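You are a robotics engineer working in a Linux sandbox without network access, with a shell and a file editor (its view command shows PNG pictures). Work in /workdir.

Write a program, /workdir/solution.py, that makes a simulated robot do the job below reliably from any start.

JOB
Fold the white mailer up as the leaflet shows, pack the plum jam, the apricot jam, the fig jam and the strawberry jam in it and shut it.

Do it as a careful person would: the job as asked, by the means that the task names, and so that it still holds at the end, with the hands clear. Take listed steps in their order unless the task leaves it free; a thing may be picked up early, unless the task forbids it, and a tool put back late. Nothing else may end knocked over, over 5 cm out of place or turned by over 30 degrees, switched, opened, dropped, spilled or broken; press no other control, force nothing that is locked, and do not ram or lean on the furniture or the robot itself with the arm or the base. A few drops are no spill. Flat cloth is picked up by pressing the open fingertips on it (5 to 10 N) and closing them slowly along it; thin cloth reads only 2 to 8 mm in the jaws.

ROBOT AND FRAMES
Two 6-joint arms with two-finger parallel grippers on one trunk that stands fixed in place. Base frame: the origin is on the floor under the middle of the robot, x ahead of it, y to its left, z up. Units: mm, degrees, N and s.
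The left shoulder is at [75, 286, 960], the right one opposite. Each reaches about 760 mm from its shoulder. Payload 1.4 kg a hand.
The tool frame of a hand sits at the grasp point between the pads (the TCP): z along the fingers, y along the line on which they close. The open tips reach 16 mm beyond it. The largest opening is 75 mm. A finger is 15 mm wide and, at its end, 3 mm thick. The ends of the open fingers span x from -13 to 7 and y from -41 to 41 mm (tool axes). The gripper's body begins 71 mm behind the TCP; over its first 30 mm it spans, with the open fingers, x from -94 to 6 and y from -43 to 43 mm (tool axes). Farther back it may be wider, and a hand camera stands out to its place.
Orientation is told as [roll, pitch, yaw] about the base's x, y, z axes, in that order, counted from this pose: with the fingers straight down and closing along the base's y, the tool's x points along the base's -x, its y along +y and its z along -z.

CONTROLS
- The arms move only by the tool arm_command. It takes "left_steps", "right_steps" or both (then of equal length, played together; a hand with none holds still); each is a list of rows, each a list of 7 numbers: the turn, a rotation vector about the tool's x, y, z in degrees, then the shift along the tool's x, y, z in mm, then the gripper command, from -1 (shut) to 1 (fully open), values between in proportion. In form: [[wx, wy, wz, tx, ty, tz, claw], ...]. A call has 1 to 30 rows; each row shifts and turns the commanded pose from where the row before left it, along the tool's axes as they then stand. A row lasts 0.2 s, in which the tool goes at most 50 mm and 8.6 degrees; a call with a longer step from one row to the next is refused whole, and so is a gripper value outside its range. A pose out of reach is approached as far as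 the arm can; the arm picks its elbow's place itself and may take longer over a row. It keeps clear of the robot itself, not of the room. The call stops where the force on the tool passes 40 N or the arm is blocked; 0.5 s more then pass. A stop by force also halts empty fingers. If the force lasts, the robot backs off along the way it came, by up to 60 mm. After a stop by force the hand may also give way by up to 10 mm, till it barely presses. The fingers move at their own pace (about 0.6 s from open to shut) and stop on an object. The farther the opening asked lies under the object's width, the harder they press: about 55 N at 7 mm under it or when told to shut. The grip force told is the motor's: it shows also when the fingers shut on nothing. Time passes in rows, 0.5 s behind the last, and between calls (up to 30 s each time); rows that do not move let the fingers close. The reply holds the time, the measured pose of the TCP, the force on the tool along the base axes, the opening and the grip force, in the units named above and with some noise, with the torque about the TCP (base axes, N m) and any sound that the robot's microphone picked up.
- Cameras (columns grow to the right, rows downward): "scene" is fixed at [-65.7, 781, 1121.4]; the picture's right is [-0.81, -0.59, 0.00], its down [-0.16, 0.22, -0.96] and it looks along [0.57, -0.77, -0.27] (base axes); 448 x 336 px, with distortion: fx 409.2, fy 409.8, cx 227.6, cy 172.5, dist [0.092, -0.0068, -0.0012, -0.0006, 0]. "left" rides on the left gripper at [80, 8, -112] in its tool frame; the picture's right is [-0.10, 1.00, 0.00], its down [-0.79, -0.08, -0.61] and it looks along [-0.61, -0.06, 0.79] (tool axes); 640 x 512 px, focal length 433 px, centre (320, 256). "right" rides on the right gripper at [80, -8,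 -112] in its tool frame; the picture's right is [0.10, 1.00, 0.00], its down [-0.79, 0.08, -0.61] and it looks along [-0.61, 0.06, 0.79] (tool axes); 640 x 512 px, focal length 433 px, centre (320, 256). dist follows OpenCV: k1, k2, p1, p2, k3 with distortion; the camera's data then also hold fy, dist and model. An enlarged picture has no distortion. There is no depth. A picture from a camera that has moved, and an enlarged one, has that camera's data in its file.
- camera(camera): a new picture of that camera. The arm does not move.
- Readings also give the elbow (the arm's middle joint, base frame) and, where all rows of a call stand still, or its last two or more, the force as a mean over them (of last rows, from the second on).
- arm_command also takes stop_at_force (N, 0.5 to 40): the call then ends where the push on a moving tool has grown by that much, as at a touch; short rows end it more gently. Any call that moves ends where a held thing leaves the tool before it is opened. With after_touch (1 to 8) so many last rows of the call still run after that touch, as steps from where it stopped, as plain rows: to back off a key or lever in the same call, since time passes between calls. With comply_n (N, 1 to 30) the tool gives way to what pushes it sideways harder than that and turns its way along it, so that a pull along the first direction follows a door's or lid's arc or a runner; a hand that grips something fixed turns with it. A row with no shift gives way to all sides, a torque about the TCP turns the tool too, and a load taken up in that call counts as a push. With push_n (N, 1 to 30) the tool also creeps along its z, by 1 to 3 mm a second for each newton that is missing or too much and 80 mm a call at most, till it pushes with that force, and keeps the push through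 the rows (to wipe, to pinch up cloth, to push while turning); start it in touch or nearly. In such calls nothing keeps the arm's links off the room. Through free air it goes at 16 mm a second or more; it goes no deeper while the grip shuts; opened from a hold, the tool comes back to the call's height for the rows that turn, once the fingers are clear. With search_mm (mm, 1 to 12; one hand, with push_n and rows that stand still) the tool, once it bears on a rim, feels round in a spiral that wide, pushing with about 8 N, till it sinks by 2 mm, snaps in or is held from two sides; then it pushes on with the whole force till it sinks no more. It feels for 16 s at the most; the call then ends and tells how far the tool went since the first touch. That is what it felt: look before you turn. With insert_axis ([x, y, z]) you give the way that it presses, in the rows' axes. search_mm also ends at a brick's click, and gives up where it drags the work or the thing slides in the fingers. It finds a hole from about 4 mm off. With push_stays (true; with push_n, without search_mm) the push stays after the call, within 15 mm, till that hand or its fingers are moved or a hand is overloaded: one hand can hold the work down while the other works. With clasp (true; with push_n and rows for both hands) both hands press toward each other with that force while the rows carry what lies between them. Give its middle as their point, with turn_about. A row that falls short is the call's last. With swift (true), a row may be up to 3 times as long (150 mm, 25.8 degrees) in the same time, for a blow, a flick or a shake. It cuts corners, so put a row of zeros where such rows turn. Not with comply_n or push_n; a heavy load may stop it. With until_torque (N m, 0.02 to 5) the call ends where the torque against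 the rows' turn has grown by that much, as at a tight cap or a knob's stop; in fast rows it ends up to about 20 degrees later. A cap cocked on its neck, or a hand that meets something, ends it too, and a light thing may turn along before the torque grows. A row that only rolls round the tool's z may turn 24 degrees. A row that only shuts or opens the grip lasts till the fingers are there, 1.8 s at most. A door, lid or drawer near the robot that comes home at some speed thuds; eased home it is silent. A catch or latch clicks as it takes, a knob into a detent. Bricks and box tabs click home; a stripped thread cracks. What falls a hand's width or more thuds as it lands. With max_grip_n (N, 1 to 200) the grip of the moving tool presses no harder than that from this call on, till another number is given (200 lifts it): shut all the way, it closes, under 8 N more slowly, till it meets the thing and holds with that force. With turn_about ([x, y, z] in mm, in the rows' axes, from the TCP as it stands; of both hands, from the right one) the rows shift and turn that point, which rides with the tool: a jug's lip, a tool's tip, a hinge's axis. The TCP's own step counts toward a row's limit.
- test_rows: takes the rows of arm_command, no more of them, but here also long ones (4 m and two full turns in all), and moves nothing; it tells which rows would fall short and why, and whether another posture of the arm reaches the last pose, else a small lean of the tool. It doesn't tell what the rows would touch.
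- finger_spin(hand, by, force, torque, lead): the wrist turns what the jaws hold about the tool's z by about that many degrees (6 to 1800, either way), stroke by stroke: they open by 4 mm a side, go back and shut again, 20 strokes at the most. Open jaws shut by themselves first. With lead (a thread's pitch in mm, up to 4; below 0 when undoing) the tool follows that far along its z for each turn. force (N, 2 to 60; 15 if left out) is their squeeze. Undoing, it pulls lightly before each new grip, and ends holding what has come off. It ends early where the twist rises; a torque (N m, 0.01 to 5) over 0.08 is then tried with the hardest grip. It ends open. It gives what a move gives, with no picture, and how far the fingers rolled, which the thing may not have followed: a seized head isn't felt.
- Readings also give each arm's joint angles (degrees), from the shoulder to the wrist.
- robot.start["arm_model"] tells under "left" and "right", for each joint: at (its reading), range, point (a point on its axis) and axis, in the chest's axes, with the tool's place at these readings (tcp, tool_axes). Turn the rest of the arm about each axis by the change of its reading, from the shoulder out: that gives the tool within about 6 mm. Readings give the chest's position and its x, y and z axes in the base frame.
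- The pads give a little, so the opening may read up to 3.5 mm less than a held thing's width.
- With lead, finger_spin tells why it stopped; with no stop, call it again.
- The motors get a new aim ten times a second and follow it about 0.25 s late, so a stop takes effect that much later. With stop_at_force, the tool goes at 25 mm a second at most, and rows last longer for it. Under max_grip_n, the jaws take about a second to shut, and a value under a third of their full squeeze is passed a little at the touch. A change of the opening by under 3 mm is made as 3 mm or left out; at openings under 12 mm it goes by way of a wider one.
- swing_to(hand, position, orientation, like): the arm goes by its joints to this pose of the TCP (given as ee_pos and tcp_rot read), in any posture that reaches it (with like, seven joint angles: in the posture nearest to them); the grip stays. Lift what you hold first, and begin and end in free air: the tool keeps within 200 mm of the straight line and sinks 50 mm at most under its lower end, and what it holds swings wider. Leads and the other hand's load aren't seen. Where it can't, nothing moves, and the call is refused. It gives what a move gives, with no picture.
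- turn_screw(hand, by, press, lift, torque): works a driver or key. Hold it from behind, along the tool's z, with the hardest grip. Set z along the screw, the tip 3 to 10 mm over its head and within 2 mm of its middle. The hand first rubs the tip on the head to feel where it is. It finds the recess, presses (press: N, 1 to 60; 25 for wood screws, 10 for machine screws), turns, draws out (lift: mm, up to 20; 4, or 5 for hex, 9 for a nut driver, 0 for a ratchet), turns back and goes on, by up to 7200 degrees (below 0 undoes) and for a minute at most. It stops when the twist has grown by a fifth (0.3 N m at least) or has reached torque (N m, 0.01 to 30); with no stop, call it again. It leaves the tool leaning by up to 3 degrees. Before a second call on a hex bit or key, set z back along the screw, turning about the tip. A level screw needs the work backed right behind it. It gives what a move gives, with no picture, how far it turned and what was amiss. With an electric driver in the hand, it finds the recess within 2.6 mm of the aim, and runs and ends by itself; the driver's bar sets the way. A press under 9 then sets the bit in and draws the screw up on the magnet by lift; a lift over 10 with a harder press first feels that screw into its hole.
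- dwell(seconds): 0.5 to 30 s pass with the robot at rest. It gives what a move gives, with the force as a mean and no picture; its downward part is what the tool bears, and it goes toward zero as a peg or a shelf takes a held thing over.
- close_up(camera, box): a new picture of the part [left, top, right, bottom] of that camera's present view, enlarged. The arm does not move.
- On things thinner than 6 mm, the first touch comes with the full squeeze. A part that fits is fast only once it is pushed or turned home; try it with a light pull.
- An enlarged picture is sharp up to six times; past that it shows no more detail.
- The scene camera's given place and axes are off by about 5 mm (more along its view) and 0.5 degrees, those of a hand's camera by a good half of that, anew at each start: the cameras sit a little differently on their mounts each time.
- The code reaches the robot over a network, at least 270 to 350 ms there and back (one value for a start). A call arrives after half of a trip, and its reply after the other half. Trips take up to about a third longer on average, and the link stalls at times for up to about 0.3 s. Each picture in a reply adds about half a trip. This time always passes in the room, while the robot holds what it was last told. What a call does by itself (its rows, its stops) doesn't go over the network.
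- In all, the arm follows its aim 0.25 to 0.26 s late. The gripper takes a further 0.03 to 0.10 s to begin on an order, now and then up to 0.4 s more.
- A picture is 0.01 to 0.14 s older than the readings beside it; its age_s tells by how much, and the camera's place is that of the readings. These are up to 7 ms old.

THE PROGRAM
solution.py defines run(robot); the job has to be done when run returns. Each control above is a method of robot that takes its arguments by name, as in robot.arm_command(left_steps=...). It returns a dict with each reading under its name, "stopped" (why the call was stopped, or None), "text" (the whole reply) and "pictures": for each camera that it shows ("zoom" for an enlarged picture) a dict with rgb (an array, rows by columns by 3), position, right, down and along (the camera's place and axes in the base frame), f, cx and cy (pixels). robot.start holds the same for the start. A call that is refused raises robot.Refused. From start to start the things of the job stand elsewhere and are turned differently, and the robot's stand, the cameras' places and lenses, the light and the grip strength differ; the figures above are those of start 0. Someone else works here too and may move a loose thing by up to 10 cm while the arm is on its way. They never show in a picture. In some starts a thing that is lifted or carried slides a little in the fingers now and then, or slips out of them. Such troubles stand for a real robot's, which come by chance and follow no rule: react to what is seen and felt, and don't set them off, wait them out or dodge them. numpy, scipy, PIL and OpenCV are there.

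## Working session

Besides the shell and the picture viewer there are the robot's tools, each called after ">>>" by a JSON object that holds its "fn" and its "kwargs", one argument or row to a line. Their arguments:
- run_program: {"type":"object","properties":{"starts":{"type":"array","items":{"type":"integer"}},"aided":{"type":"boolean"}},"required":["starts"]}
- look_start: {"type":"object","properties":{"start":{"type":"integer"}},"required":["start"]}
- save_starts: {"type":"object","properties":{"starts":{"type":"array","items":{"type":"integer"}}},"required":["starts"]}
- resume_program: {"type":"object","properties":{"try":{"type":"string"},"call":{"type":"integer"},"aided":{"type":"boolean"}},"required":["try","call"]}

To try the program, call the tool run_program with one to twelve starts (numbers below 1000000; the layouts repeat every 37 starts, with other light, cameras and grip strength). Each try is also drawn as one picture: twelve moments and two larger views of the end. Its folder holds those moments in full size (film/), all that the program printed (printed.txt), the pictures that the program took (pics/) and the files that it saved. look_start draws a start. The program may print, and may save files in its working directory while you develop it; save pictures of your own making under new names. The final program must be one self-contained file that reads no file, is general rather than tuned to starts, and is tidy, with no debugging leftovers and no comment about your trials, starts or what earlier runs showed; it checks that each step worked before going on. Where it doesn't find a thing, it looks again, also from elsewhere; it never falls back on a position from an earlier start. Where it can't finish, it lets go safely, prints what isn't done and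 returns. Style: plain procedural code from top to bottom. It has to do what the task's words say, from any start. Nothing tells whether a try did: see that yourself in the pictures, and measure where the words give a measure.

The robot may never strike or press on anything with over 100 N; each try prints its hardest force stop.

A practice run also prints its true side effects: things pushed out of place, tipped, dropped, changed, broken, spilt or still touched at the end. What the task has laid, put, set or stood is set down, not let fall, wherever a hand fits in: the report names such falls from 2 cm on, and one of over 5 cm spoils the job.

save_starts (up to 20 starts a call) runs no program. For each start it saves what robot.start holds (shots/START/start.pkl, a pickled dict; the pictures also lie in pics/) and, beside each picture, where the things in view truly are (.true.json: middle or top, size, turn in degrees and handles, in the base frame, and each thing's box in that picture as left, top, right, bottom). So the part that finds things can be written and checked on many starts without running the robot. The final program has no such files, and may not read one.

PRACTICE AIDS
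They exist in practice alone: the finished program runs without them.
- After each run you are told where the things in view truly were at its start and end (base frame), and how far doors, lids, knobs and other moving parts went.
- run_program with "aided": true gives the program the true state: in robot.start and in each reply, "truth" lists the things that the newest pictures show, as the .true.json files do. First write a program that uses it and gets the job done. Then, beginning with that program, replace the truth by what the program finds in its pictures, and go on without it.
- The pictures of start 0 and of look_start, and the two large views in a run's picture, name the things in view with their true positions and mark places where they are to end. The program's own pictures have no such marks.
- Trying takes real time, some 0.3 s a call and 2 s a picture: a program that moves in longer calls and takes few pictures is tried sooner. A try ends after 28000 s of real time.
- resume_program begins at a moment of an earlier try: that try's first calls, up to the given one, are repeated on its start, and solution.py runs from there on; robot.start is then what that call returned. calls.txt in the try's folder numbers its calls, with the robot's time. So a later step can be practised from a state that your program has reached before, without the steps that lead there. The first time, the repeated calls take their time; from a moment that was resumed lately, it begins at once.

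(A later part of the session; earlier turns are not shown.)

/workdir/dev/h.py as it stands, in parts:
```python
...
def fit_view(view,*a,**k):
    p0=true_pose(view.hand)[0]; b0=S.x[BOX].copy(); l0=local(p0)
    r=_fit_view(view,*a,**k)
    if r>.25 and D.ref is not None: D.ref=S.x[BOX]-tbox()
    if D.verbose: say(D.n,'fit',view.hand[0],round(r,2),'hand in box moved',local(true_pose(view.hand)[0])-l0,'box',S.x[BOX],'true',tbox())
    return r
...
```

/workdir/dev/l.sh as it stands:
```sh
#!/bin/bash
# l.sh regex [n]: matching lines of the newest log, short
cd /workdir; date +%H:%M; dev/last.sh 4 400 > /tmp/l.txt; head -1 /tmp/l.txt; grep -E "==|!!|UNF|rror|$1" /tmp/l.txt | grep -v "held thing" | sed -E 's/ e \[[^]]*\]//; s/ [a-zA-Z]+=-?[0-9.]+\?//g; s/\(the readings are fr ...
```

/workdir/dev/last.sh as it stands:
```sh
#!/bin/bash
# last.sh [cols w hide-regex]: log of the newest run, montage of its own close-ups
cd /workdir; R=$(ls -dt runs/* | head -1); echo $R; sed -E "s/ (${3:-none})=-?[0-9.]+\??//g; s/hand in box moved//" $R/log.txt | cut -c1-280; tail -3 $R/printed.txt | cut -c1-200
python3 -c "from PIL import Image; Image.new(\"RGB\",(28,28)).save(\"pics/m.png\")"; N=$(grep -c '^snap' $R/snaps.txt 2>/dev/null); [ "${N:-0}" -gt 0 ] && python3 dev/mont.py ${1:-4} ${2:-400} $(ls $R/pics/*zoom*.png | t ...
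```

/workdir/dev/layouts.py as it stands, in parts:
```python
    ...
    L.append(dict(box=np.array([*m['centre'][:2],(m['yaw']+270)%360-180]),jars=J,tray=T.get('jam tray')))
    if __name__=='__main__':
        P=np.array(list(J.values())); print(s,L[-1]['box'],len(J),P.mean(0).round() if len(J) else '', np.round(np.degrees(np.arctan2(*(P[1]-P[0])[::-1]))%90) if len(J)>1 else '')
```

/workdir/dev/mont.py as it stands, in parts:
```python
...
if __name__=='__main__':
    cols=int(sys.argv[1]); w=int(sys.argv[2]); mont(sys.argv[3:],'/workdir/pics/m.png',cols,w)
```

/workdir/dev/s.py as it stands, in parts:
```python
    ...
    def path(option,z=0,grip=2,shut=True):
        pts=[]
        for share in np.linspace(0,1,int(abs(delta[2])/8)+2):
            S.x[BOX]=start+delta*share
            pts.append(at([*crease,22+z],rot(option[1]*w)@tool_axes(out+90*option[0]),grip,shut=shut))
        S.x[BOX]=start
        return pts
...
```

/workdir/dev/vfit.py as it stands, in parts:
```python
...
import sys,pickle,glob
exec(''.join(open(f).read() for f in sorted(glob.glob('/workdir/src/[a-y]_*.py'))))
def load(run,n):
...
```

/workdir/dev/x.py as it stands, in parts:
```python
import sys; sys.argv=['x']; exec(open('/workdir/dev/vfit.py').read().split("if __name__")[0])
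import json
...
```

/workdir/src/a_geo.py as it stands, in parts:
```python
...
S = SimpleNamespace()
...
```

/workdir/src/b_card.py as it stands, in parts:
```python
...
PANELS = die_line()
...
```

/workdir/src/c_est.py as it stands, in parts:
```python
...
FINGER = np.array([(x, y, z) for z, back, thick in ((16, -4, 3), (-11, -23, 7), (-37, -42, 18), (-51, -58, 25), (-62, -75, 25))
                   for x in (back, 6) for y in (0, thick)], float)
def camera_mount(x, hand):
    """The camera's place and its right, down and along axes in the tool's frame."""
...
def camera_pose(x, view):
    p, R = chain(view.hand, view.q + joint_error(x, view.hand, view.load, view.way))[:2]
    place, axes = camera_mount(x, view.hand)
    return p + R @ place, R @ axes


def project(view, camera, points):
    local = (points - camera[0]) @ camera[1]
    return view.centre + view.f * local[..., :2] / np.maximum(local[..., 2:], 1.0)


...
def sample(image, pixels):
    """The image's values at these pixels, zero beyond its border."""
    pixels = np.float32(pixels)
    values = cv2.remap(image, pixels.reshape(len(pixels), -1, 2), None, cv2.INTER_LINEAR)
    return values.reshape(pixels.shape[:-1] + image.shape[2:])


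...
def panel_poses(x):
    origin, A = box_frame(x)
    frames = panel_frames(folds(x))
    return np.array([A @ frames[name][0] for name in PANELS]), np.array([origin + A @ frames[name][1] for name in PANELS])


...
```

```bash
cd /workdir; dev/l.sh '^[0-9]+ ([0-9]+|slant|pinch|eased|up|stay|over|straddle|off|hook|grip|dragged) ' 100 | sed -E 's/ (fe|be)[LR]=-?[0-9.]+\??//g'
```

```text
21:19
runs/077_start35
244 slant r [ 23.7 -83.1  21. ] F [-1.   1.6 -0.9] g 13.7 4 front=85 iR=123 tR=51 oR=90 back=91 iL=18 wL=69 B[408. 194.   9.]
245 pinch r [ 24.2 -84.1  20.4] F [0.9 2.2 0.1] g 10.6 7 front=85 iR=122 tR=55 oR=90 back=91 iL=18 wL=69 B[410. 194.   9.]
246 4 r [ 24.3 -85.4  14. ] F [-0.   0.5  4.9] g 10.1 4 front=85 iR=120 tR=59 oR=90 back=91 iL=18 wL=69 B[410. 194.   9.]
249 10 r [ 23.7 -86.1  11.5] F [-0.3  2.5  7.3] g 9.5 1 front=85 iR=119 tR=60 oR=90 back=91 iL=18 wL=69 B[410. 194.   9.]
250 16 r [ 21.3 -85.5   9.9] F [ 0.3  1.5 10.5] g 9.5 2 front=85 iR=119 tR=60 oR=90 back=91 iL=18 wL=69 B[410. 194.   9.]
251 21 r [ 20.7 -87.2   6.4] F [-4.8 -0.7 20.9] g 9.8 2 front=85 iR=118 tR=62 oR=90 back=91 iL=18 wL=69 B[410. 194.   9.]
252 25 r [ 16.6 -87.3   4.6] F [ 3.9  4.2 19.1] g 9.5 0 front=84 iR=118 tR=61 oR=90 back=91 iL=18 wL=69 B[410. 194.   9.]
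253 28 r [ 17.9 -89.5   2. ] F [-4.4 -0.1 25.9] g 9.8 1 front=84 iR=118 tR=62 oR=90 back=91 iL=18 wL=69 B[410. 194.   9.]
254 30 r [ 15.4 -87.8   2.5] F [ 2.4  3.3 24.3] g 9.5 0 front=84 iR=118 tR=61 oR=90 back=91 iL=18 wL=69 B[410. 194.   9.]
255 30 r [ 16.8 -90.1   0.1] F [-3.8 -0.  26.7] g 9.5 2 front=84 iR=118 tR=61 oR=90 back=91 iL=18 wL=69 B[410. 194.   9.]
256 eased r [ 17.3 -88.8   1. ] F [-2.2  2.6 25.3] g 12.3 0 front=84 iR=116 tR=61 oR=90 back=91 iL=18 wL=69 B[409. 194.   9.]
257 up r [ 21.7 -83.   17. ] F [ 0.   1.2 -1.8] g 12.9 1 front=84 iR=118 tR=58 oR=90 back=91 iL=18 wL=69 B[409. 194.   9.]
258 pinch r [ 21.9 -83.9  17. ] F [0.8 1.8 0.3] g 9.8 2 front=84 iR=120 tR=60 oR=90 back=91 iL=18 wL=69 B[410. 194.   9.]
261 4 r [ 22.9 -85.8  13.4] F [-1.2  0.1  0.8] g 9.5 1 front=84 iR=119 tR=60 oR=90 back=91 iL=18 wL=69 B[410. 193.   9.]
262 10 r [ 22.  -86.5  10.7] F [-0.9  1.3  4.6] g 9.5 2 front=84 iR=119 tR=61 oR=90 back=91 iL=18 wL=69 B[410. 193.   9.]
263 16 r [ 20.  -86.4   9.1] F [ 3.3  2.6 12.9] g 9.5 2 front=84 iR=119 tR=61 oR=90 back=91 iL=18 wL=69 B[410. 193.   9.]
264 21 r [ 20.9 -88.6   5.8] F [-4.1 -0.2 21.5] g 10.1 4 front=84 iR=117 tR=62 oR=90 back=91 iL=18 wL=69 B[410. 193.   9.]
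265 25 r [ 17.2 -88.8   4.1] F [ 2.9  3.2 20.4] g 9.5 1 front=84 iR=118 tR=62 oR=90 back=91 iL=18 wL=69 B[410. 193.   9.]
266 28 r [ 17.9 -90.8   1.9] F [-4.1 -0.2 25.4] g 10.1 4 front=84 iR=118 tR=62 oR=90 back=91 iL=18 wL=69 B[409. 193.   9.]
267 30 r [ 15.6 -88.7   2.5] F [ 3.7  4.  23.8] g 9.5 2 front=84 iR=118 tR=62 oR=90 back=91 iL=18 wL=69 B[409. 193.   9.]
268 30 r [ 16.7 -91.   -0.1] F [-4.3  1.  27. ] g 9.8 3 front=84 iR=118 tR=62 oR=90 back=89 iL=18 wL=69 B[409. 193.   9.]
269 eased r [ 16.9 -89.5  -0.3] F [-3.4  3.5 26.5] g 12.6 0 front=84 iR=115 tR=62 oR=90 back=89 iL=18 wL=69 B[409. 193.   9.]
270 up r [ 22.4 -83.6  16.4] F [ 2.4  2.6 -1.5] g 12.9 1 front=84 iR=118 tR=58 oR=90 back=89 iL=18 wL=69 B[409. 193.   9.] tilt1 z772.0
271 pinch r [ 22.4 -85.3  16.8] F [ 1.3  1.6 -2. ] g 9.2 6 front=84 iR=120 tR=60 oR=90 back=89 iL=18 wL=69 B[409. 193.   9.] tilt1 z772.0
272 4 r [ 22.7 -86.5  12.5] F [-2.2 -0.9  2.4] g 9.2 7 front=84 iR=119 tR=60 oR=90 back=89 iL=18 wL=69 B[409. 193.   9.]
273 10 r [ 22.4 -87.2  10.6] F [-3.  -0.6  5.3] g 9.2 6 front=84 iR=119 tR=61 oR=90 back=89 iL=18 wL=69 B[409. 193.   9.]
274 16 r [ 20.6 -86.7   9.3] F [ 3.5  2.8 11.7] g 9.2 5 front=84 iR=119 tR=61 oR=90 back=89 iL=18 wL=69 B[409. 193.   9.]
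275 21 r [ 20.8 -88.9   6.2] F [-6.6 -1.6 20.4] g 9.5 8 front=84 iR=118 tR=62 oR=90 back=89 iL=18 wL=69 B[409. 193.   9.]
276 25 r [ 16.5 -89.1   4.1] F [ 4.   5.2 20.6] g 9.0 6 front=84 iR=118 tR=61 oR=90 back=89 iL=18 wL=69 B[409. 193.   9.]
277 28 r [ 17.5 -91.1   0.9] F [-5.7 -1.3 24.5] g 9.5 8 front=84 iR=118 tR=62 oR=90 back=89 iL=18 wL=69 B[409. 192.   9.]
278 30 r [ 15.8 -90.    2.4] F [ 2.1  2.1 24.3] g 9.2 6 front=84 iR=118 tR=61 oR=90 back=90 iL=18 wL=69 B[409. 192.   9.]
279 30 r [ 16.4 -92.   -1.7] F [-5.1 -0.8 25.8] g 9.5 8 front=84 iR=118 tR=62 oR=90 back=90 iL=18 wL=69 B[409. 192.   9.]
280 eased r [ 16.8 -90.1  -0.2] F [-4.2  3.  26.4] g 13.4 0 front=84 iR=114 tR=62 oR=90 back=90 iL=18 wL=69 B[409. 192.   9.]
281 up r [ 22.5 -84.6  17.8] F [0.3 0.5 0. ] g 12.6 0 front=84 iR=119 tR=57 oR=90 back=90 iL=18 wL=69 B[409. 192.   9.] tilt1 z773.0
282 stay r [ 22.1 -86.3  17.3] F [ 1.2  1.6 -1. ] g 8.4 50 front=84 iR=121 tR=58 oR=90 back=90 iL=18 wL=69 B[409. 192.   9.] tilt1 z772.0
290 up l [ -0.7  90.2 100.1] F [ 1.2  0.5 -0.5] g 0.0 39 front=84 iR=120 tR=59 oR=90 oL=4 back=90 iL=28 B[417. 188.   7.] tilt1 z774.0
291 over l [ 0.4 76.8 29.8] F [-1.   0.8  0.9] g 21.0 0 front=84 iR=120 tR=59 oR=90 oL=4 back=90 iL=28 B[417. 189.   7.] tilt1 z774.0
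292 straddle l [ 2.  85.1 24.1] F [-0.7 -0.   0.4] g 12.9 0 front=84 iR=120 tR=59 oR=90 oL=4 back=90 iL=28 B[417. 189.   7.] tilt2 z774.0
== checkpoint rolled call 292
293 slant l [28.3 83.2 24.8] F [-0.6  0.8  1.6] g 12.9 0 front=84 iR=120 tR=59 oR=90 oL=4 back=90 iL=28 B[417. 189.   7.] tilt2 z774.0
294 pinch l [28.5 83.6 25.1] F [0.1 0.3 1.5] g 10.1 0 front=84 iR=120 tR=59 oR=90 oL=4 back=90 iL=28 B[417. 189.   7.] tilt2 z774.0
295 4 l [21.  87.3 12.1] F [-2.4  0.1  4.7] g 10.1 0 front=84 iR=120 tR=59 oR=90 oL=4 back=90 iL=28 B[417. 189.   7.] tilt2 z774.0
296 10 l [20.8 87.3 11.2] F [-4.5 -1.  10. ] g 10.1 0 front=84 iR=120 tR=59 oR=90 oL=5 back=90 iL=28 B[417. 189.   6.] tilt2 z774.0
297 16 l [19.5 87.3 11.8] F [2.6 1.1 6.3] g 10.1 0 front=84 iR=120 tR=59 oR=90 oL=5 back=90 iL=28 B[417. 189.   7.] tilt2 z774.0
298 21 l [16.9 87.6  6.7] F [-8.5  0.8 25.9] g 10.1 0 front=84 iR=120 tR=59 oR=90 oL=5 back=90 iL=28 B[416. 189.   6.] tilt2 z774.0
299 25 l [13.6 87.6  7.5] F [ 4.2  0.1 13.3] g 10.1 0 front=84 iR=120 tR=60 oR=90 oL=5 back=90 iL=28 B[416. 190.   7.] tilt2 z774.0
300 28 l [12.9 89.   2.9] F [-6.1  0.7 28.1] g 10.1 1 front=84 iR=120 tR=59 oR=90 oL=5 back=90 iL=28 B[416. 189.   7.] tilt2 z774.0
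301 30 l [13.7 87.9  7.4] F [ 4.6  0.5 19.1] g 10.1 0 front=84 iR=120 tR=60 oR=90 oL=5 back=90 iL=28 B[416. 189.   7.] tilt2 z774.0
302 30 l [12.9 89.2  2.6] F [-8.2  1.4 32.3] g 10.4 1 front=84 iR=120 tR=60 oR=90 oL=5 back=90 iL=28 B[416. 189.   7.] tilt2 z774.0
303 eased l [13.2 86.9  2.2] F [-6.2 -0.2 28.5] g 13.4 0 front=85 iR=120 tR=60 oR=90 oL=5 back=90 iL=28 B[416. 189.   6.] tilt2 z774.0
304 up l [25.5 84.2 20.8] F [ 0.1  0.6 -0.2] g 13.2 0 front=85 iR=120 tR=60 oR=90 oL=5 back=90 iL=28 B[416. 189.   7.] tilt2 z774.0
305 pinch l [26.  83.5 21. ] F [ 0.1 -0.9 -0.2] g 10.1 0 front=85 iR=120 tR=60 oR=90 oL=5 back=90 iL=28 B[416. 189.   7.] tilt2 z774.0
306 4 l [22.6 85.7 12.6] F [-1.7  0.9  0. ] g 10.1 0 front=85 iR=120 tR=60 oR=90 oL=5 back=90 iL=28 B[416. 189.   7.] tilt2 z774.0
307 10 l [21.6 85.4 11.9] F [0.7 0.  5.3] g 10.1 0 front=85 iR=120 tR=60 oR=90 oL=5 back=90 iL=28 B[416. 189.   7.] tilt2 z774.0
308 16 l [19.3 86.3 11.9] F [ 4.1 -0.5  7.3] g 10.1 0 front=85 iR=120 tR=60 oR=90 oL=5 back=90 iL=28 B[415. 190.   7.] tilt2 z774.0
309 21 l [16.5 87.8  6.7] F [-8.5  0.8 27.2] g 10.4 0 front=85 iR=120 tR=60 oR=90 oL=5 back=90 iL=28 B[415. 190.   7.] tilt2 z774.0
310 25 l [13.1 87.9  8.1] F [ 6.3  0.3 12.2] g 10.1 0 front=85 iR=120 tR=60 oR=90 oL=5 back=90 iL=28 B[414. 190.   7.] tilt2 z774.0
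311 28 l [12.4 89.1  3.4] F [-5.8  2.  29.8] g 10.4 0 front=85 iR=120 tR=60 oR=90 oL=5 back=90 iL=28 B[414. 190.   7.] tilt2 z774.0
312 30 l [12.4 88.2  7.2] F [ 4.7  0.1 16.3] g 10.1 0 front=85 iR=120 tR=60 oR=90 oL=5 back=90 iL=28 B[414. 190.   7.] tilt2 z774.0
313 30 l [11.7 89.3  2.3] F [-8.4  1.9 32.7] g 10.4 1 front=85 iR=120 tR=60 oR=90 oL=5 back=90 iL=28 B[414. 190.   7.] tilt2 z774.0
314 eased l [12.  87.5  2.6] F [-3.2  0.  27. ] g 13.4 0 front=85 iR=120 tR=60 oR=90 oL=5 back=90 iL=28 B[414. 190.   7.] tilt2 z774.0
315 up l [24.5 83.4 19.4] F [-0.7 -0.7 -0.8] g 13.4 0 front=85 iR=120 tR=60 oR=90 oL=5 back=90 iL=28 B[414. 190.   7.] tilt2 z774.0
316 pinch l [26.4 82.9 20.9] F [ 1.5 -0.  -1.4] g 9.0 0 front=85 iR=120 tR=60 oR=90 oL=5 back=90 iL=28 B[414. 191.   7.] tilt2 z774.0
317 4 l [23.1 85.4 12.5] F [-0.3 -0.7  2. ] g 9.0 0 front=85 iR=120 tR=60 oR=90 oL=5 back=90 iL=28 B[414. 190.   7.] tilt2 z774.0
318 10 l [22.4 85.9 12.4] F [-2.   0.2  5.4] g 9.0 0 front=85 iR=120 tR=60 oR=90 oL=5 back=90 iL=28 B[414. 191.   7.] tilt2 z774.0
319 16 l [19.1 86.  11.8] F [ 4.  -1.   7.4] g 9.0 0 front=85 iR=120 tR=60 oR=90 oL=5 back=90 iL=28 B[414. 191.   7.] tilt2 z774.0
320 21 l [16.3 87.3  5.8] F [-9.3  1.3 26.4] g 9.0 0 front=85 iR=120 tR=60 oR=90 oL=5 back=90 iL=28 B[414. 191.   7.] tilt2 z774.0
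321 25 l [13.5 86.8  8.5] F [ 6.2 -0.8 10.9] g 9.0 0 front=85 iR=120 tR=60 oR=90 oL=5 back=90 iL=28 B[413. 191.   7.] tilt2 z774.0
322 28 l [12.5 88.3  3. ] F [-6.   0.1 27.9] g 9.0 0 front=85 iR=120 tR=60 oR=90 oL=5 back=90 iL=28 B[413. 191.   7.] tilt2 z774.0
323 30 l [12.6 87.   7. ] F [ 5.  -0.7 16.9] g 8.7 0 front=86 iR=120 tR=60 oR=90 oL=5 back=90 iL=28 B[413. 191.   7.] tilt2 z774.0
324 30 l [12.1 88.3  2.2] F [-5.6  1.9 27.9] g 9.0 0 front=86 iR=120 tR=60 oR=90 oL=5 back=90 iL=28 B[413. 191.   7.] tilt2 z774.0
325 eased l [11.9 86.1  1.8] F [-4.9 -0.6 29.1] g 12.9 0 front=86 iR=120 tR=60 oR=90 oL=5 back=90 iL=28 B[413. 191.   7.] tilt2 z774.0
326 up l [23.7 83.3 19.9] F [ 0.3  0.4 -0.8] g 12.9 0 front=86 iR=120 tR=60 oR=90 oL=5 back=90 iL=28 B[413. 191.   7.] tilt2 z774.0
327 stay l [24.3 83.9 20.4] F [ 0.7 -1.7 -1.1] g 9.8 0 front=86 iR=120 tR=60 oR=90 oL=5 back=90 iL=28 B[413. 191.   7.] tilt2 z774.0
== checkpoint box call 331
336 grip l [-58.1 -29.7  20.4] F [-0.3 -0.1 -0.1] g 2.8 20 front=89 iR=81 tR=37 oR=41 oL=7 back=85 lid=-74 B[400. 186.  -1.]
337 dragged l [  -9.2 -158.6   24.4] F [-2.9  1.6  0.5] g 2.2 31 front=87 iR=77 tR=36 oR=40 oL=7 back=83 lid=-74 B[406.  93.  51.] tilt2 z774.0
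338 off front=87 iR=72 tR=35 oR=40 oL=7 back=83 lid=-74 B[408.  93.  52.]
343 grip r [-109.  -198.9   26.5] F [-1.   0.2  1.3] g 44.0 34 front=87 iR=72 tR=35 oR=40 iL=28 wL=70 B[408.  93.  52.]
350 off front=87 iR=72 oL=7 back=83 wL=70 lid=-74 B[408.  94.  52.]
353 grip r [-120.3 -279.9   27.8] F [-3.4  3.2  2.2] g 43.7 32 iR=72 oR=46 iL=28 wL=70 tuck=78 B[408.  94.  52.]
360 off front=87 iR=72 tR=35 oR=45 back=81 lid=-74 wR=92 B[409.  94.  53.]
363 grip r [-194.6 -194.    27.8] F [-0.3 -0.1  0.7] g 44.0 33 front=87 iR=72 tR=35 oR=45 iL=28 wL=70 B[409.  94.  53.]
370 off front=87 iR=72 oL=7 back=81 lid=-74 B[409.  94.  53.]
373 grip r [-207.  -270.2   26. ] F [-1.2  1.3 -0.2] g 43.4 33 iR=72 oR=45 oL=7 iL=28 wL=70 tuck=78 B[409.  94.  53.]
380 off front=87 iR=72 tR=35 oR=43 back=81 wR=92 B[409.  94.  53.]
== checkpoint jars call 382
385 hook l [118.3  21.4 100.8] F [ 3.3 -0.2  0.5] g 75.0 0 oL=6 back=92 wL=70 lid=-88 wR=92 tuck=79 B[401.  78.  53.]
386 50 l [ 84.8  19.1 155.2] F [ 4.6 -1.4  1.6] g 75.0 0 front=87 iR=71 oL=4 back=92 wL=70 lid=-56 wR=92 tuck=79 B[397.  70.  54.]
387 90 l [ 20.1  21.7 162.5] F [ 2.6 -1.   1.7] g 75.0 0 front=87 iR=71 oL=3 back=92 wL=70 lid=-45 wR=92 tuck=79 B[381.  33.  68.]
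389 132 l [-20.9  15.1 120.6] F [4.4 0.1 4.1] g 75.0 0 iR=71 back=92 wL=70 lid=-41 wR=92 tuck=79 B[372.   0.  66.]
391 142 l [ -7.2   6.8 119. ] F [ 5.5  1.9 10.8] g 38.4 7 iR=71 back=92 wL=70 lid=-41 wR=92 tuck=82 B[368.  -9.  63.]
393 158 l [-18.6  -9.6 116.7] F [ 4.5  6.1 21.3] g 44.8 15 iR=70 back=92 wL=70 lid=-35 wR=92 tuck=97 B[368. -18.  59.]
395 175 l [-38.2  -1.8  92.6] F [15.9  0.  19.8] g 75.0 0 iR=69 back=92 wL=51 lid=-45 wR=92 tuck=94 B[359. -33.  56.]
   !! 396 stopped in row 4 (left hand): the force on the tool passed its limit at 45 N  [-3.3, 5.8, 12.6] [0.4, -0.5, 0.5]
UNFINISHED stopped
```

```bash
cd /workdir; cat > dev/views.py <<'EOF'
"""montage of saved views: views.py cols width overlay files..."""
import sys,pickle,glob,os
exec(''.join(open(f).read() for f in sorted(glob.glob('/workdir/src/[a-y]_*.py'))))
def load(f):
    d,x,P,tb,tf,T=pickle.load(open(f,'rb'))
    v=SimpleNamespace(**d); logs=np.log(cv2.GaussianBlur(v.rgb.astype(np.float32),(0,0),0.7)+12); v.bright=logs.mean(2); v.warm=logs[...,0]-logs[...,2]
    S.x,S.P=x,P
    v.clear=np.ones(v.bright.shape,np.float32); v.clear[385:]=0
    for s in (1,-1):
        finger=project(v,camera_mount(S.x,v.hand),(FINGER+[0,v.gap/2,0])*[1,s,1])
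        for k in range(0,len(FINGER)-4,4): cv2.fillConvexPoly(v.clear,cv2.convexHull(np.int32(finger[k:k+8])),0)
    v.clear=cv2.erode(v.clear,np.ones((15,15)),borderValue=0)
    return v,tb,tf,T
def sheet(ims,cols,w,out='/workdir/pics/m.png'):
    ims=[cv2.resize(i,(w,int(i.shape[0]*w/i.shape[1])),interpolation=cv2.INTER_AREA) for i in ims]
    while len(ims)%cols: ims.append(ims[0]*0)
    cv2.imwrite(out,np.vstack([np.hstack(ims[k:k+cols]) for k in range(0,len(ims),cols)])[...,::-1])
if __name__=='__main__':
    ims=[]
    for f in sys.argv[3:]:
        v=load(f)[0]; im=v.rgb[:420].copy(); cv2.putText(im,os.path.basename(f)[:-4]+v.hand[0],(5,25),0,.9,(255,0,0),2); ims.append(im)
    sheet(ims,int(sys.argv[1]),int(sys.argv[2]))
EOF
ls runs/075*/v*.pkl | wc -l; python3 dev/views.py 4 480 runs/075*/v*.pkl runs/077*/v286.pkl runs/077*/v28[345].pkl 2>&1 | tail -3; ls runs/077*/v*.pkl;  sed -E 's/ e \[[^]]*\]//; s/ (fe|be|w)[LR]=-?[0-9.]+\??//g' runs/077*/log.txt | grep -E "^28[3-9] " | cut -c1-200
```

```text
14
    d,x,P,tb,tf,T=pickle.load(open(f,'rb'))
                              ~~~~^^^^^^^^
FileNotFoundError: [Errno 2] No such file or directory: 'runs/077*/v28[345].pkl'
runs/077_start35/v286.pkl
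runs/077_start35/v334.pkl
runs/077_start35/v346.pkl
runs/077_start35/v356.pkl
runs/077_start35/v366.pkl
runs/077_start35/v376.pkl
runs/077_start35/v384.pkl
286 fit l 0.49 hand in box moved [-4.8 -7.5 -0.1] box [404.2 202.1   8. ] true [411. 193.   8.]
287 beside l [ -0.9 230.4   4.7] F [-0.5 -0.2  0.6] g 0.0 39 front=84 iR=121 tR=59 oR=90 back=90 iL=18 lid=-75? tuck=78? B[411. 193.   8.] tilt1 z773.0
288 touch l [ -3.  211.2   4.8] F [0.6 2.4 1. ] g 0.0 39 front=84 iR=121 tR=59 oR=90 back=90 iL=18 lid=-75? tuck=78? B[411. 192.   8.] tilt1 z773.0
289 lifted l [  1.5 189.4  39. ] F [-0.4 -0.2  0.9] g 0.0 39 front=84 iR=121 tR=59 oR=90 oL=6 back=90 tL=7 iL=36 lid=-75? tuck=78? B[414. 191.   7.] tilt1 z774.0
```

```bash
cd /workdir; python3 dev/views.py 4 480 runs/075*/v*.pkl runs/077*/v286.pkl runs/071*/v407.pkl
```

```text
(no output)
```

View /workdir/pics/m.png

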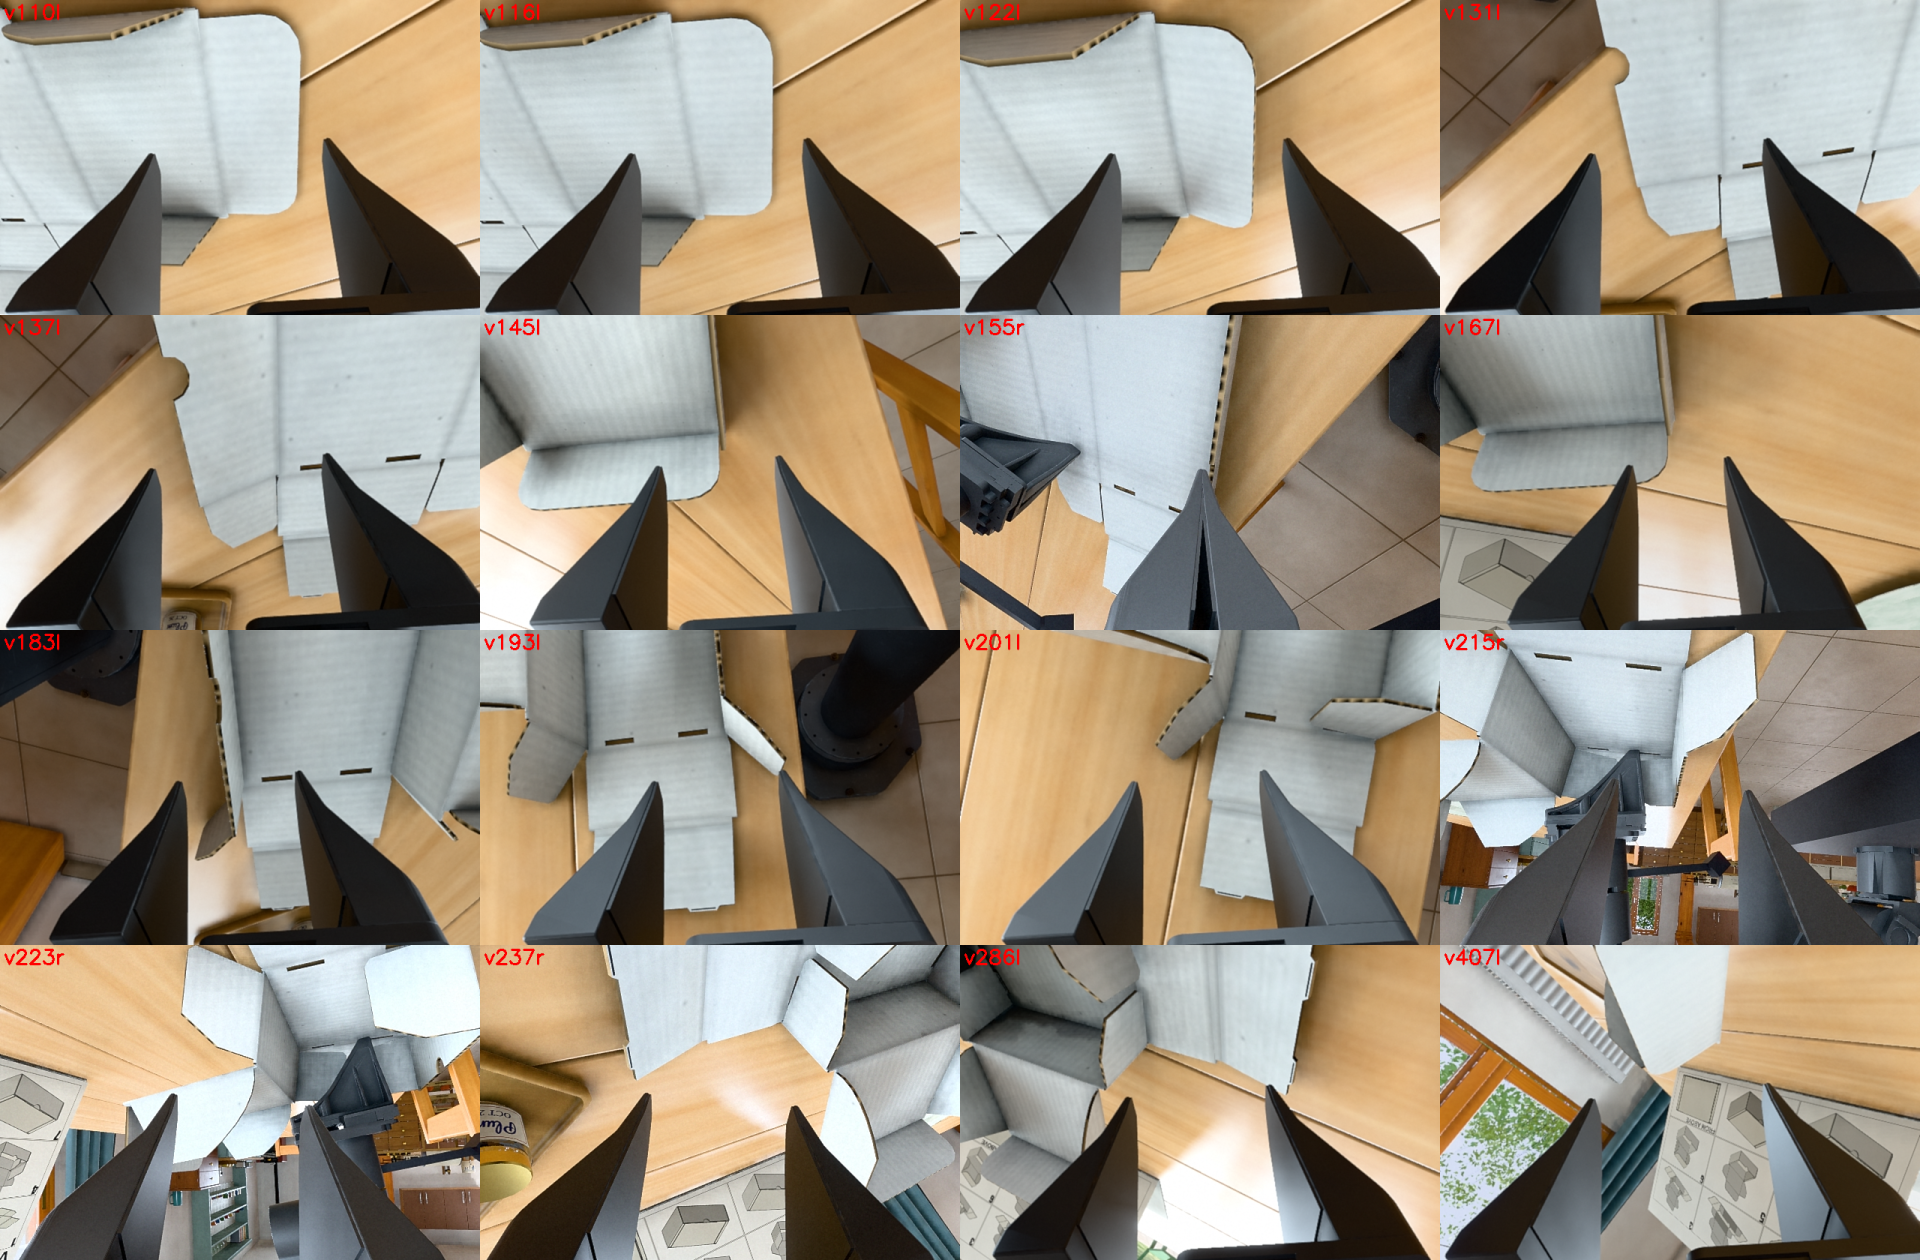

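```bash
cd /workdir; for r in 060 061 062 063 065 067 068 069; do echo "-- $r: $(grep -A6 '^def run' runs/$r*/solution.py | tr '\n' ' ' | cut -c1-330)"; grep -E "click|off|stay|done|drawn|upright|straddle|dragged" runs/$r*/log.txt | sed -E 's/ [lr] \[.* g [0-9.]+ [0-9]+//; s/ (w[LR]|lid|tuck)=-?[0-9.]+\??//g' | cut -c1-190 | tail -6; done
```

```text
-- 060: def run(robot):     resume(robot,'059_start35','pinched'); sync(); hand='left'; A,_=roll_plan(hand)     try:         W=lambda z,g,F=0,shut=False,sl=50,u=30: A(82-g/2+2,z,g,0,(0,-F),slant=sl,u=u,shut=shut)         go_on(move(6,2,dict(max_grip_n=200),left=[W(24,13,sl=15,u=0),W(24,13)])); st('slant',hand)         for z,F in ((20,0)
293 off front=84.8? feR=88.2 iR=20.9? feL=89.0 oL=51.9 back=90.3 beR=91.7 tL=39.0 beL=89.3 iL=75.5 B[400. 191.  13.]
-- 061: def run(robot):     resume(robot,'059_start35','pinched'); S.reading=robot.start; take_reading(robot.start); S.holding={}     for h in SIDE: forget_aim(h)     sync(); hand='left'     R,t=panel_frames(folds(S.x))[('inner',1)]; T=t+R@[-30,218,0]; say(T)     a=S.aim['right']; move(15,1,dict(max_grip_n=200),right=[shifted(a,[0,0,0],
-- 062: def run(robot):     resume(robot,'059_start35','pinched'); sync(); hand='left'; A,_=roll_plan(hand)     try:         W=lambda z,g,F=0,shut=False,sl=50,u=30: A(91-g,z,g,0,(0,-F),slant=sl,u=u,shut=shut)         go_on(move(6,2,dict(max_grip_n=200),left=[W(24,13,sl=15,u=0),W(24,13)])); st('slant',hand)         for z,g,F in ((22,22,0
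297 off front=85.1? feR=88.2 iR=20.9 feL=88.3 oL=51.9 back=91.2 beR=92.7 tL=41.5 beL=90.0? iL=75.0 B[401. 190.  13.]
-- 063: def run(robot):     resume(robot,'059_start35','pinched'); sync(); hand='left'; A,_=roll_plan(hand)     try:         W=lambda z,g,F=0,shut=False,sl=50,u=30: A(89-g,z,g,0,(0,-F),slant=sl,u=u,shut=shut)         go_on(move(6,2,dict(max_grip_n=200),left=[W(26,13,sl=15,u=0),W(26,13)])); st('slant',hand)         go_on(move(4,5,dict(ma
   !! 291 heard: click, click
295 off front=88.0? feR=88.2 iR=20.9 feL=89.5 oL=89.6 back=91.0 beR=90.7 tL=88.5 beL=90.0? iL=90.8 B[402. 192.  11.] tilt1 z772.0
-- 065: def run(robot):     resume(robot,'059_start35','pinched'); sync(); hand='left'; A,_=roll_plan(hand)     try:         latch('left',A)         a=S.aim['right']; move(15,1,dict(max_grip_n=200),right=[shifted(a,[0,0,0],30),shifted(a,[0,0,0],30),shifted(a,[0,0,70],30)]); dry(oL=90,tL=90,iL=90); sync(); checkpoint('left')         B,_=
294 stay front=85.3 feR=88.2 iR=20.9? feL=89.6 oL=90.0 back=91.2 beR=90.5 tL=72.4 beL=90.0? iL=107.7 B[402. 194.  11.]
304 straddle front=85.3? feR=90.0 iR=127.9 tR=40.3 oR=90.4 feL=89.9 oL=90.3 back=90.8 beR=90.1 tL=70.9 beL=89.8 iL=109.2 B[406. 198.  15.]
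310 stay front=85.3? feR=89.7 iR=113.3 tR=66.6 oR=90.1 feL=89.6 oL=90.0 back=90.8 beR=89.7 tL=68.2 beL=89.6 iL=111.8 B[413. 198.  19.]
-- 067: def run(robot):     resume(robot,'065_start35','rolls'); sync()     try:       for hand in ('left','right'):         A,_=roll_plan(hand); S.holding.pop(hand,0)         W=lambda z,g,F=0,shut=False: A(80,z,9,0,(0,-F),slant=50,u=30,shut=shut)         def G(a,g): a.grip=g; S.aim[hand].grip=g; return a 
   !! 313 heard: click, click
317 stay front=87.7 feR=89.8 iR=114.1 tR=65.8 oR=90.2 feL=89.5 oL=89.6 back=90.8 beR=89.7? tL=89.3 beL=89.6? iL=111.8? B[419. 194.  16.]
323 stay front=87.1 feR=89.6 iR=109.8 tR=70.2 oR=90.0 feL=89.5 oL=89.7 back=90.8 beR=89.7? tL=89.2 beL=89.6? iL=111.8? B[426. 201.  22.]
-- 068: def run(robot):     resume(robot,'067_start35','rolls'); sync()     try:         S.holding.pop('right'); B,_=roll_plan('right'); latch('right',B); let_go('right',B); aside('right')         A,_=roll_plan('left'); let_go('left',A); move(left=[shifted(S.aim['left'],[-40,0,60])]); see('left'); sync(); st('done'); snap(130); checkpoi
   !! 335 heard: click, click
336 stay front=88.8 feR=89.6 iR=100.2 tR=80.1 oR=90.0 feL=89.5 oL=89.6 back=90.7 beR=89.7? tL=88.6 beL=89.6? iL=111.8? B[433. 206.  25.]
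-- 069: def run(robot):     resume(robot,'067_start35','rolls'); S.holding={}     take_reading(S.robot.dwell(seconds=.5)); D.n=337     for h in SIDE: forget_aim(h)     sync()     try:         B,_=roll_plan('right'); let_go('right',B); aside('right') 
341 done front=89.3 feR=89.5 iR=100.3 tR=78.9 oR=89.7 feL=89.5 oL=89.6 back=90.6 beR=89.7? tL=87.4 beL=89.6? iL=111.8? B[425. 202.  21.]
347 dragged front=89.6 feR=89.5 iR=100.3 tR=78.9 oR=89.7 feL=89.5? oL=89.6 back=90.5 beR=89.7? tL=87.4 beL=89.6? iL=111.8? B[398.  90.  20.] tilt1 z774.0
348 off front=89.6 feR=89.5 iR=100.3 tR=78.9 oR=89.7 feL=89.5? oL=89.6 back=90.5 beR=89.7? tL=87.4 beL=89.6? iL=111.8? B[398.  90.  20.]
```

```bash
cd /workdir; ls runs/*/v*.pkl | wc -l; for r in runs/*; do n=$(ls $r/v*.pkl 2>/dev/null | wc -l); [ $n -gt 0 ] && echo -n "${r#runs/}:$n "; done; echo; cat > /tmp/t2.py <<'EOF'
import sys; sys.path.insert(0,'/workdir/dev')
from views import *
import views
ims=[]
for f in ('075_start35/v193','075_start35/v237','077_start35/v286'):
    v,tb,tf,T=load(f'/workdir/runs/{f}.pkl'); print(fit_view(v))
    cam=camera_pose(S.x,v); P=panel_poses(S.x); name=('inner',1 if v.hand=='left' else -1); k=list(PANELS).index(name); s=name[1]
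    u,w=np.meshgrid(np.arange(-70,70,.2),np.arange(190,235,.2))
    pts=P[1][k]+np.dstack([u,s*w,u*0+1.4])@P[0][k].T
    im=sample(v.rgb,project(v,cam,pts)).copy()
    for a in range(-60,61,10): cv2.line(im,(int((a+70)*5),0),(int((a+70)*5),10),(255,0,0),1)
    for a in (216,222): cv2.line(im,(0,(a-190)*5),(60,(a-190)*5),(255,0,0),1)
    ims.append(im)
sheet(ims,1,700)
EOF
python3 /tmp/t2.py
```

```text
215
014_start35:15 015_start35:1 016_start35:1 018_start35:1 019_start35:1 020_start35:1 039_start35:12 040_start35:3 041_start35:4 042_start35:3 043_start35:7 044_start35:1 045_start35:4 046_start35:4 047_start35:2 048_start35:1 049_start35:1 050_start35:1 053_start35:5 055_start35:1 057_start35:3 058_start35:7 059_start35:3 061_start35:4 065_start35:1 069_start35:3 070_start35:1 071_start35:7 072_start35:13 073_start35:15 074_start0:17 074_start18:17 074_start21:17 074_start26:17 075_start35:14 077_start35:7 
0.8661417322834646
0.46296296296296297
0.48936170212765956
```

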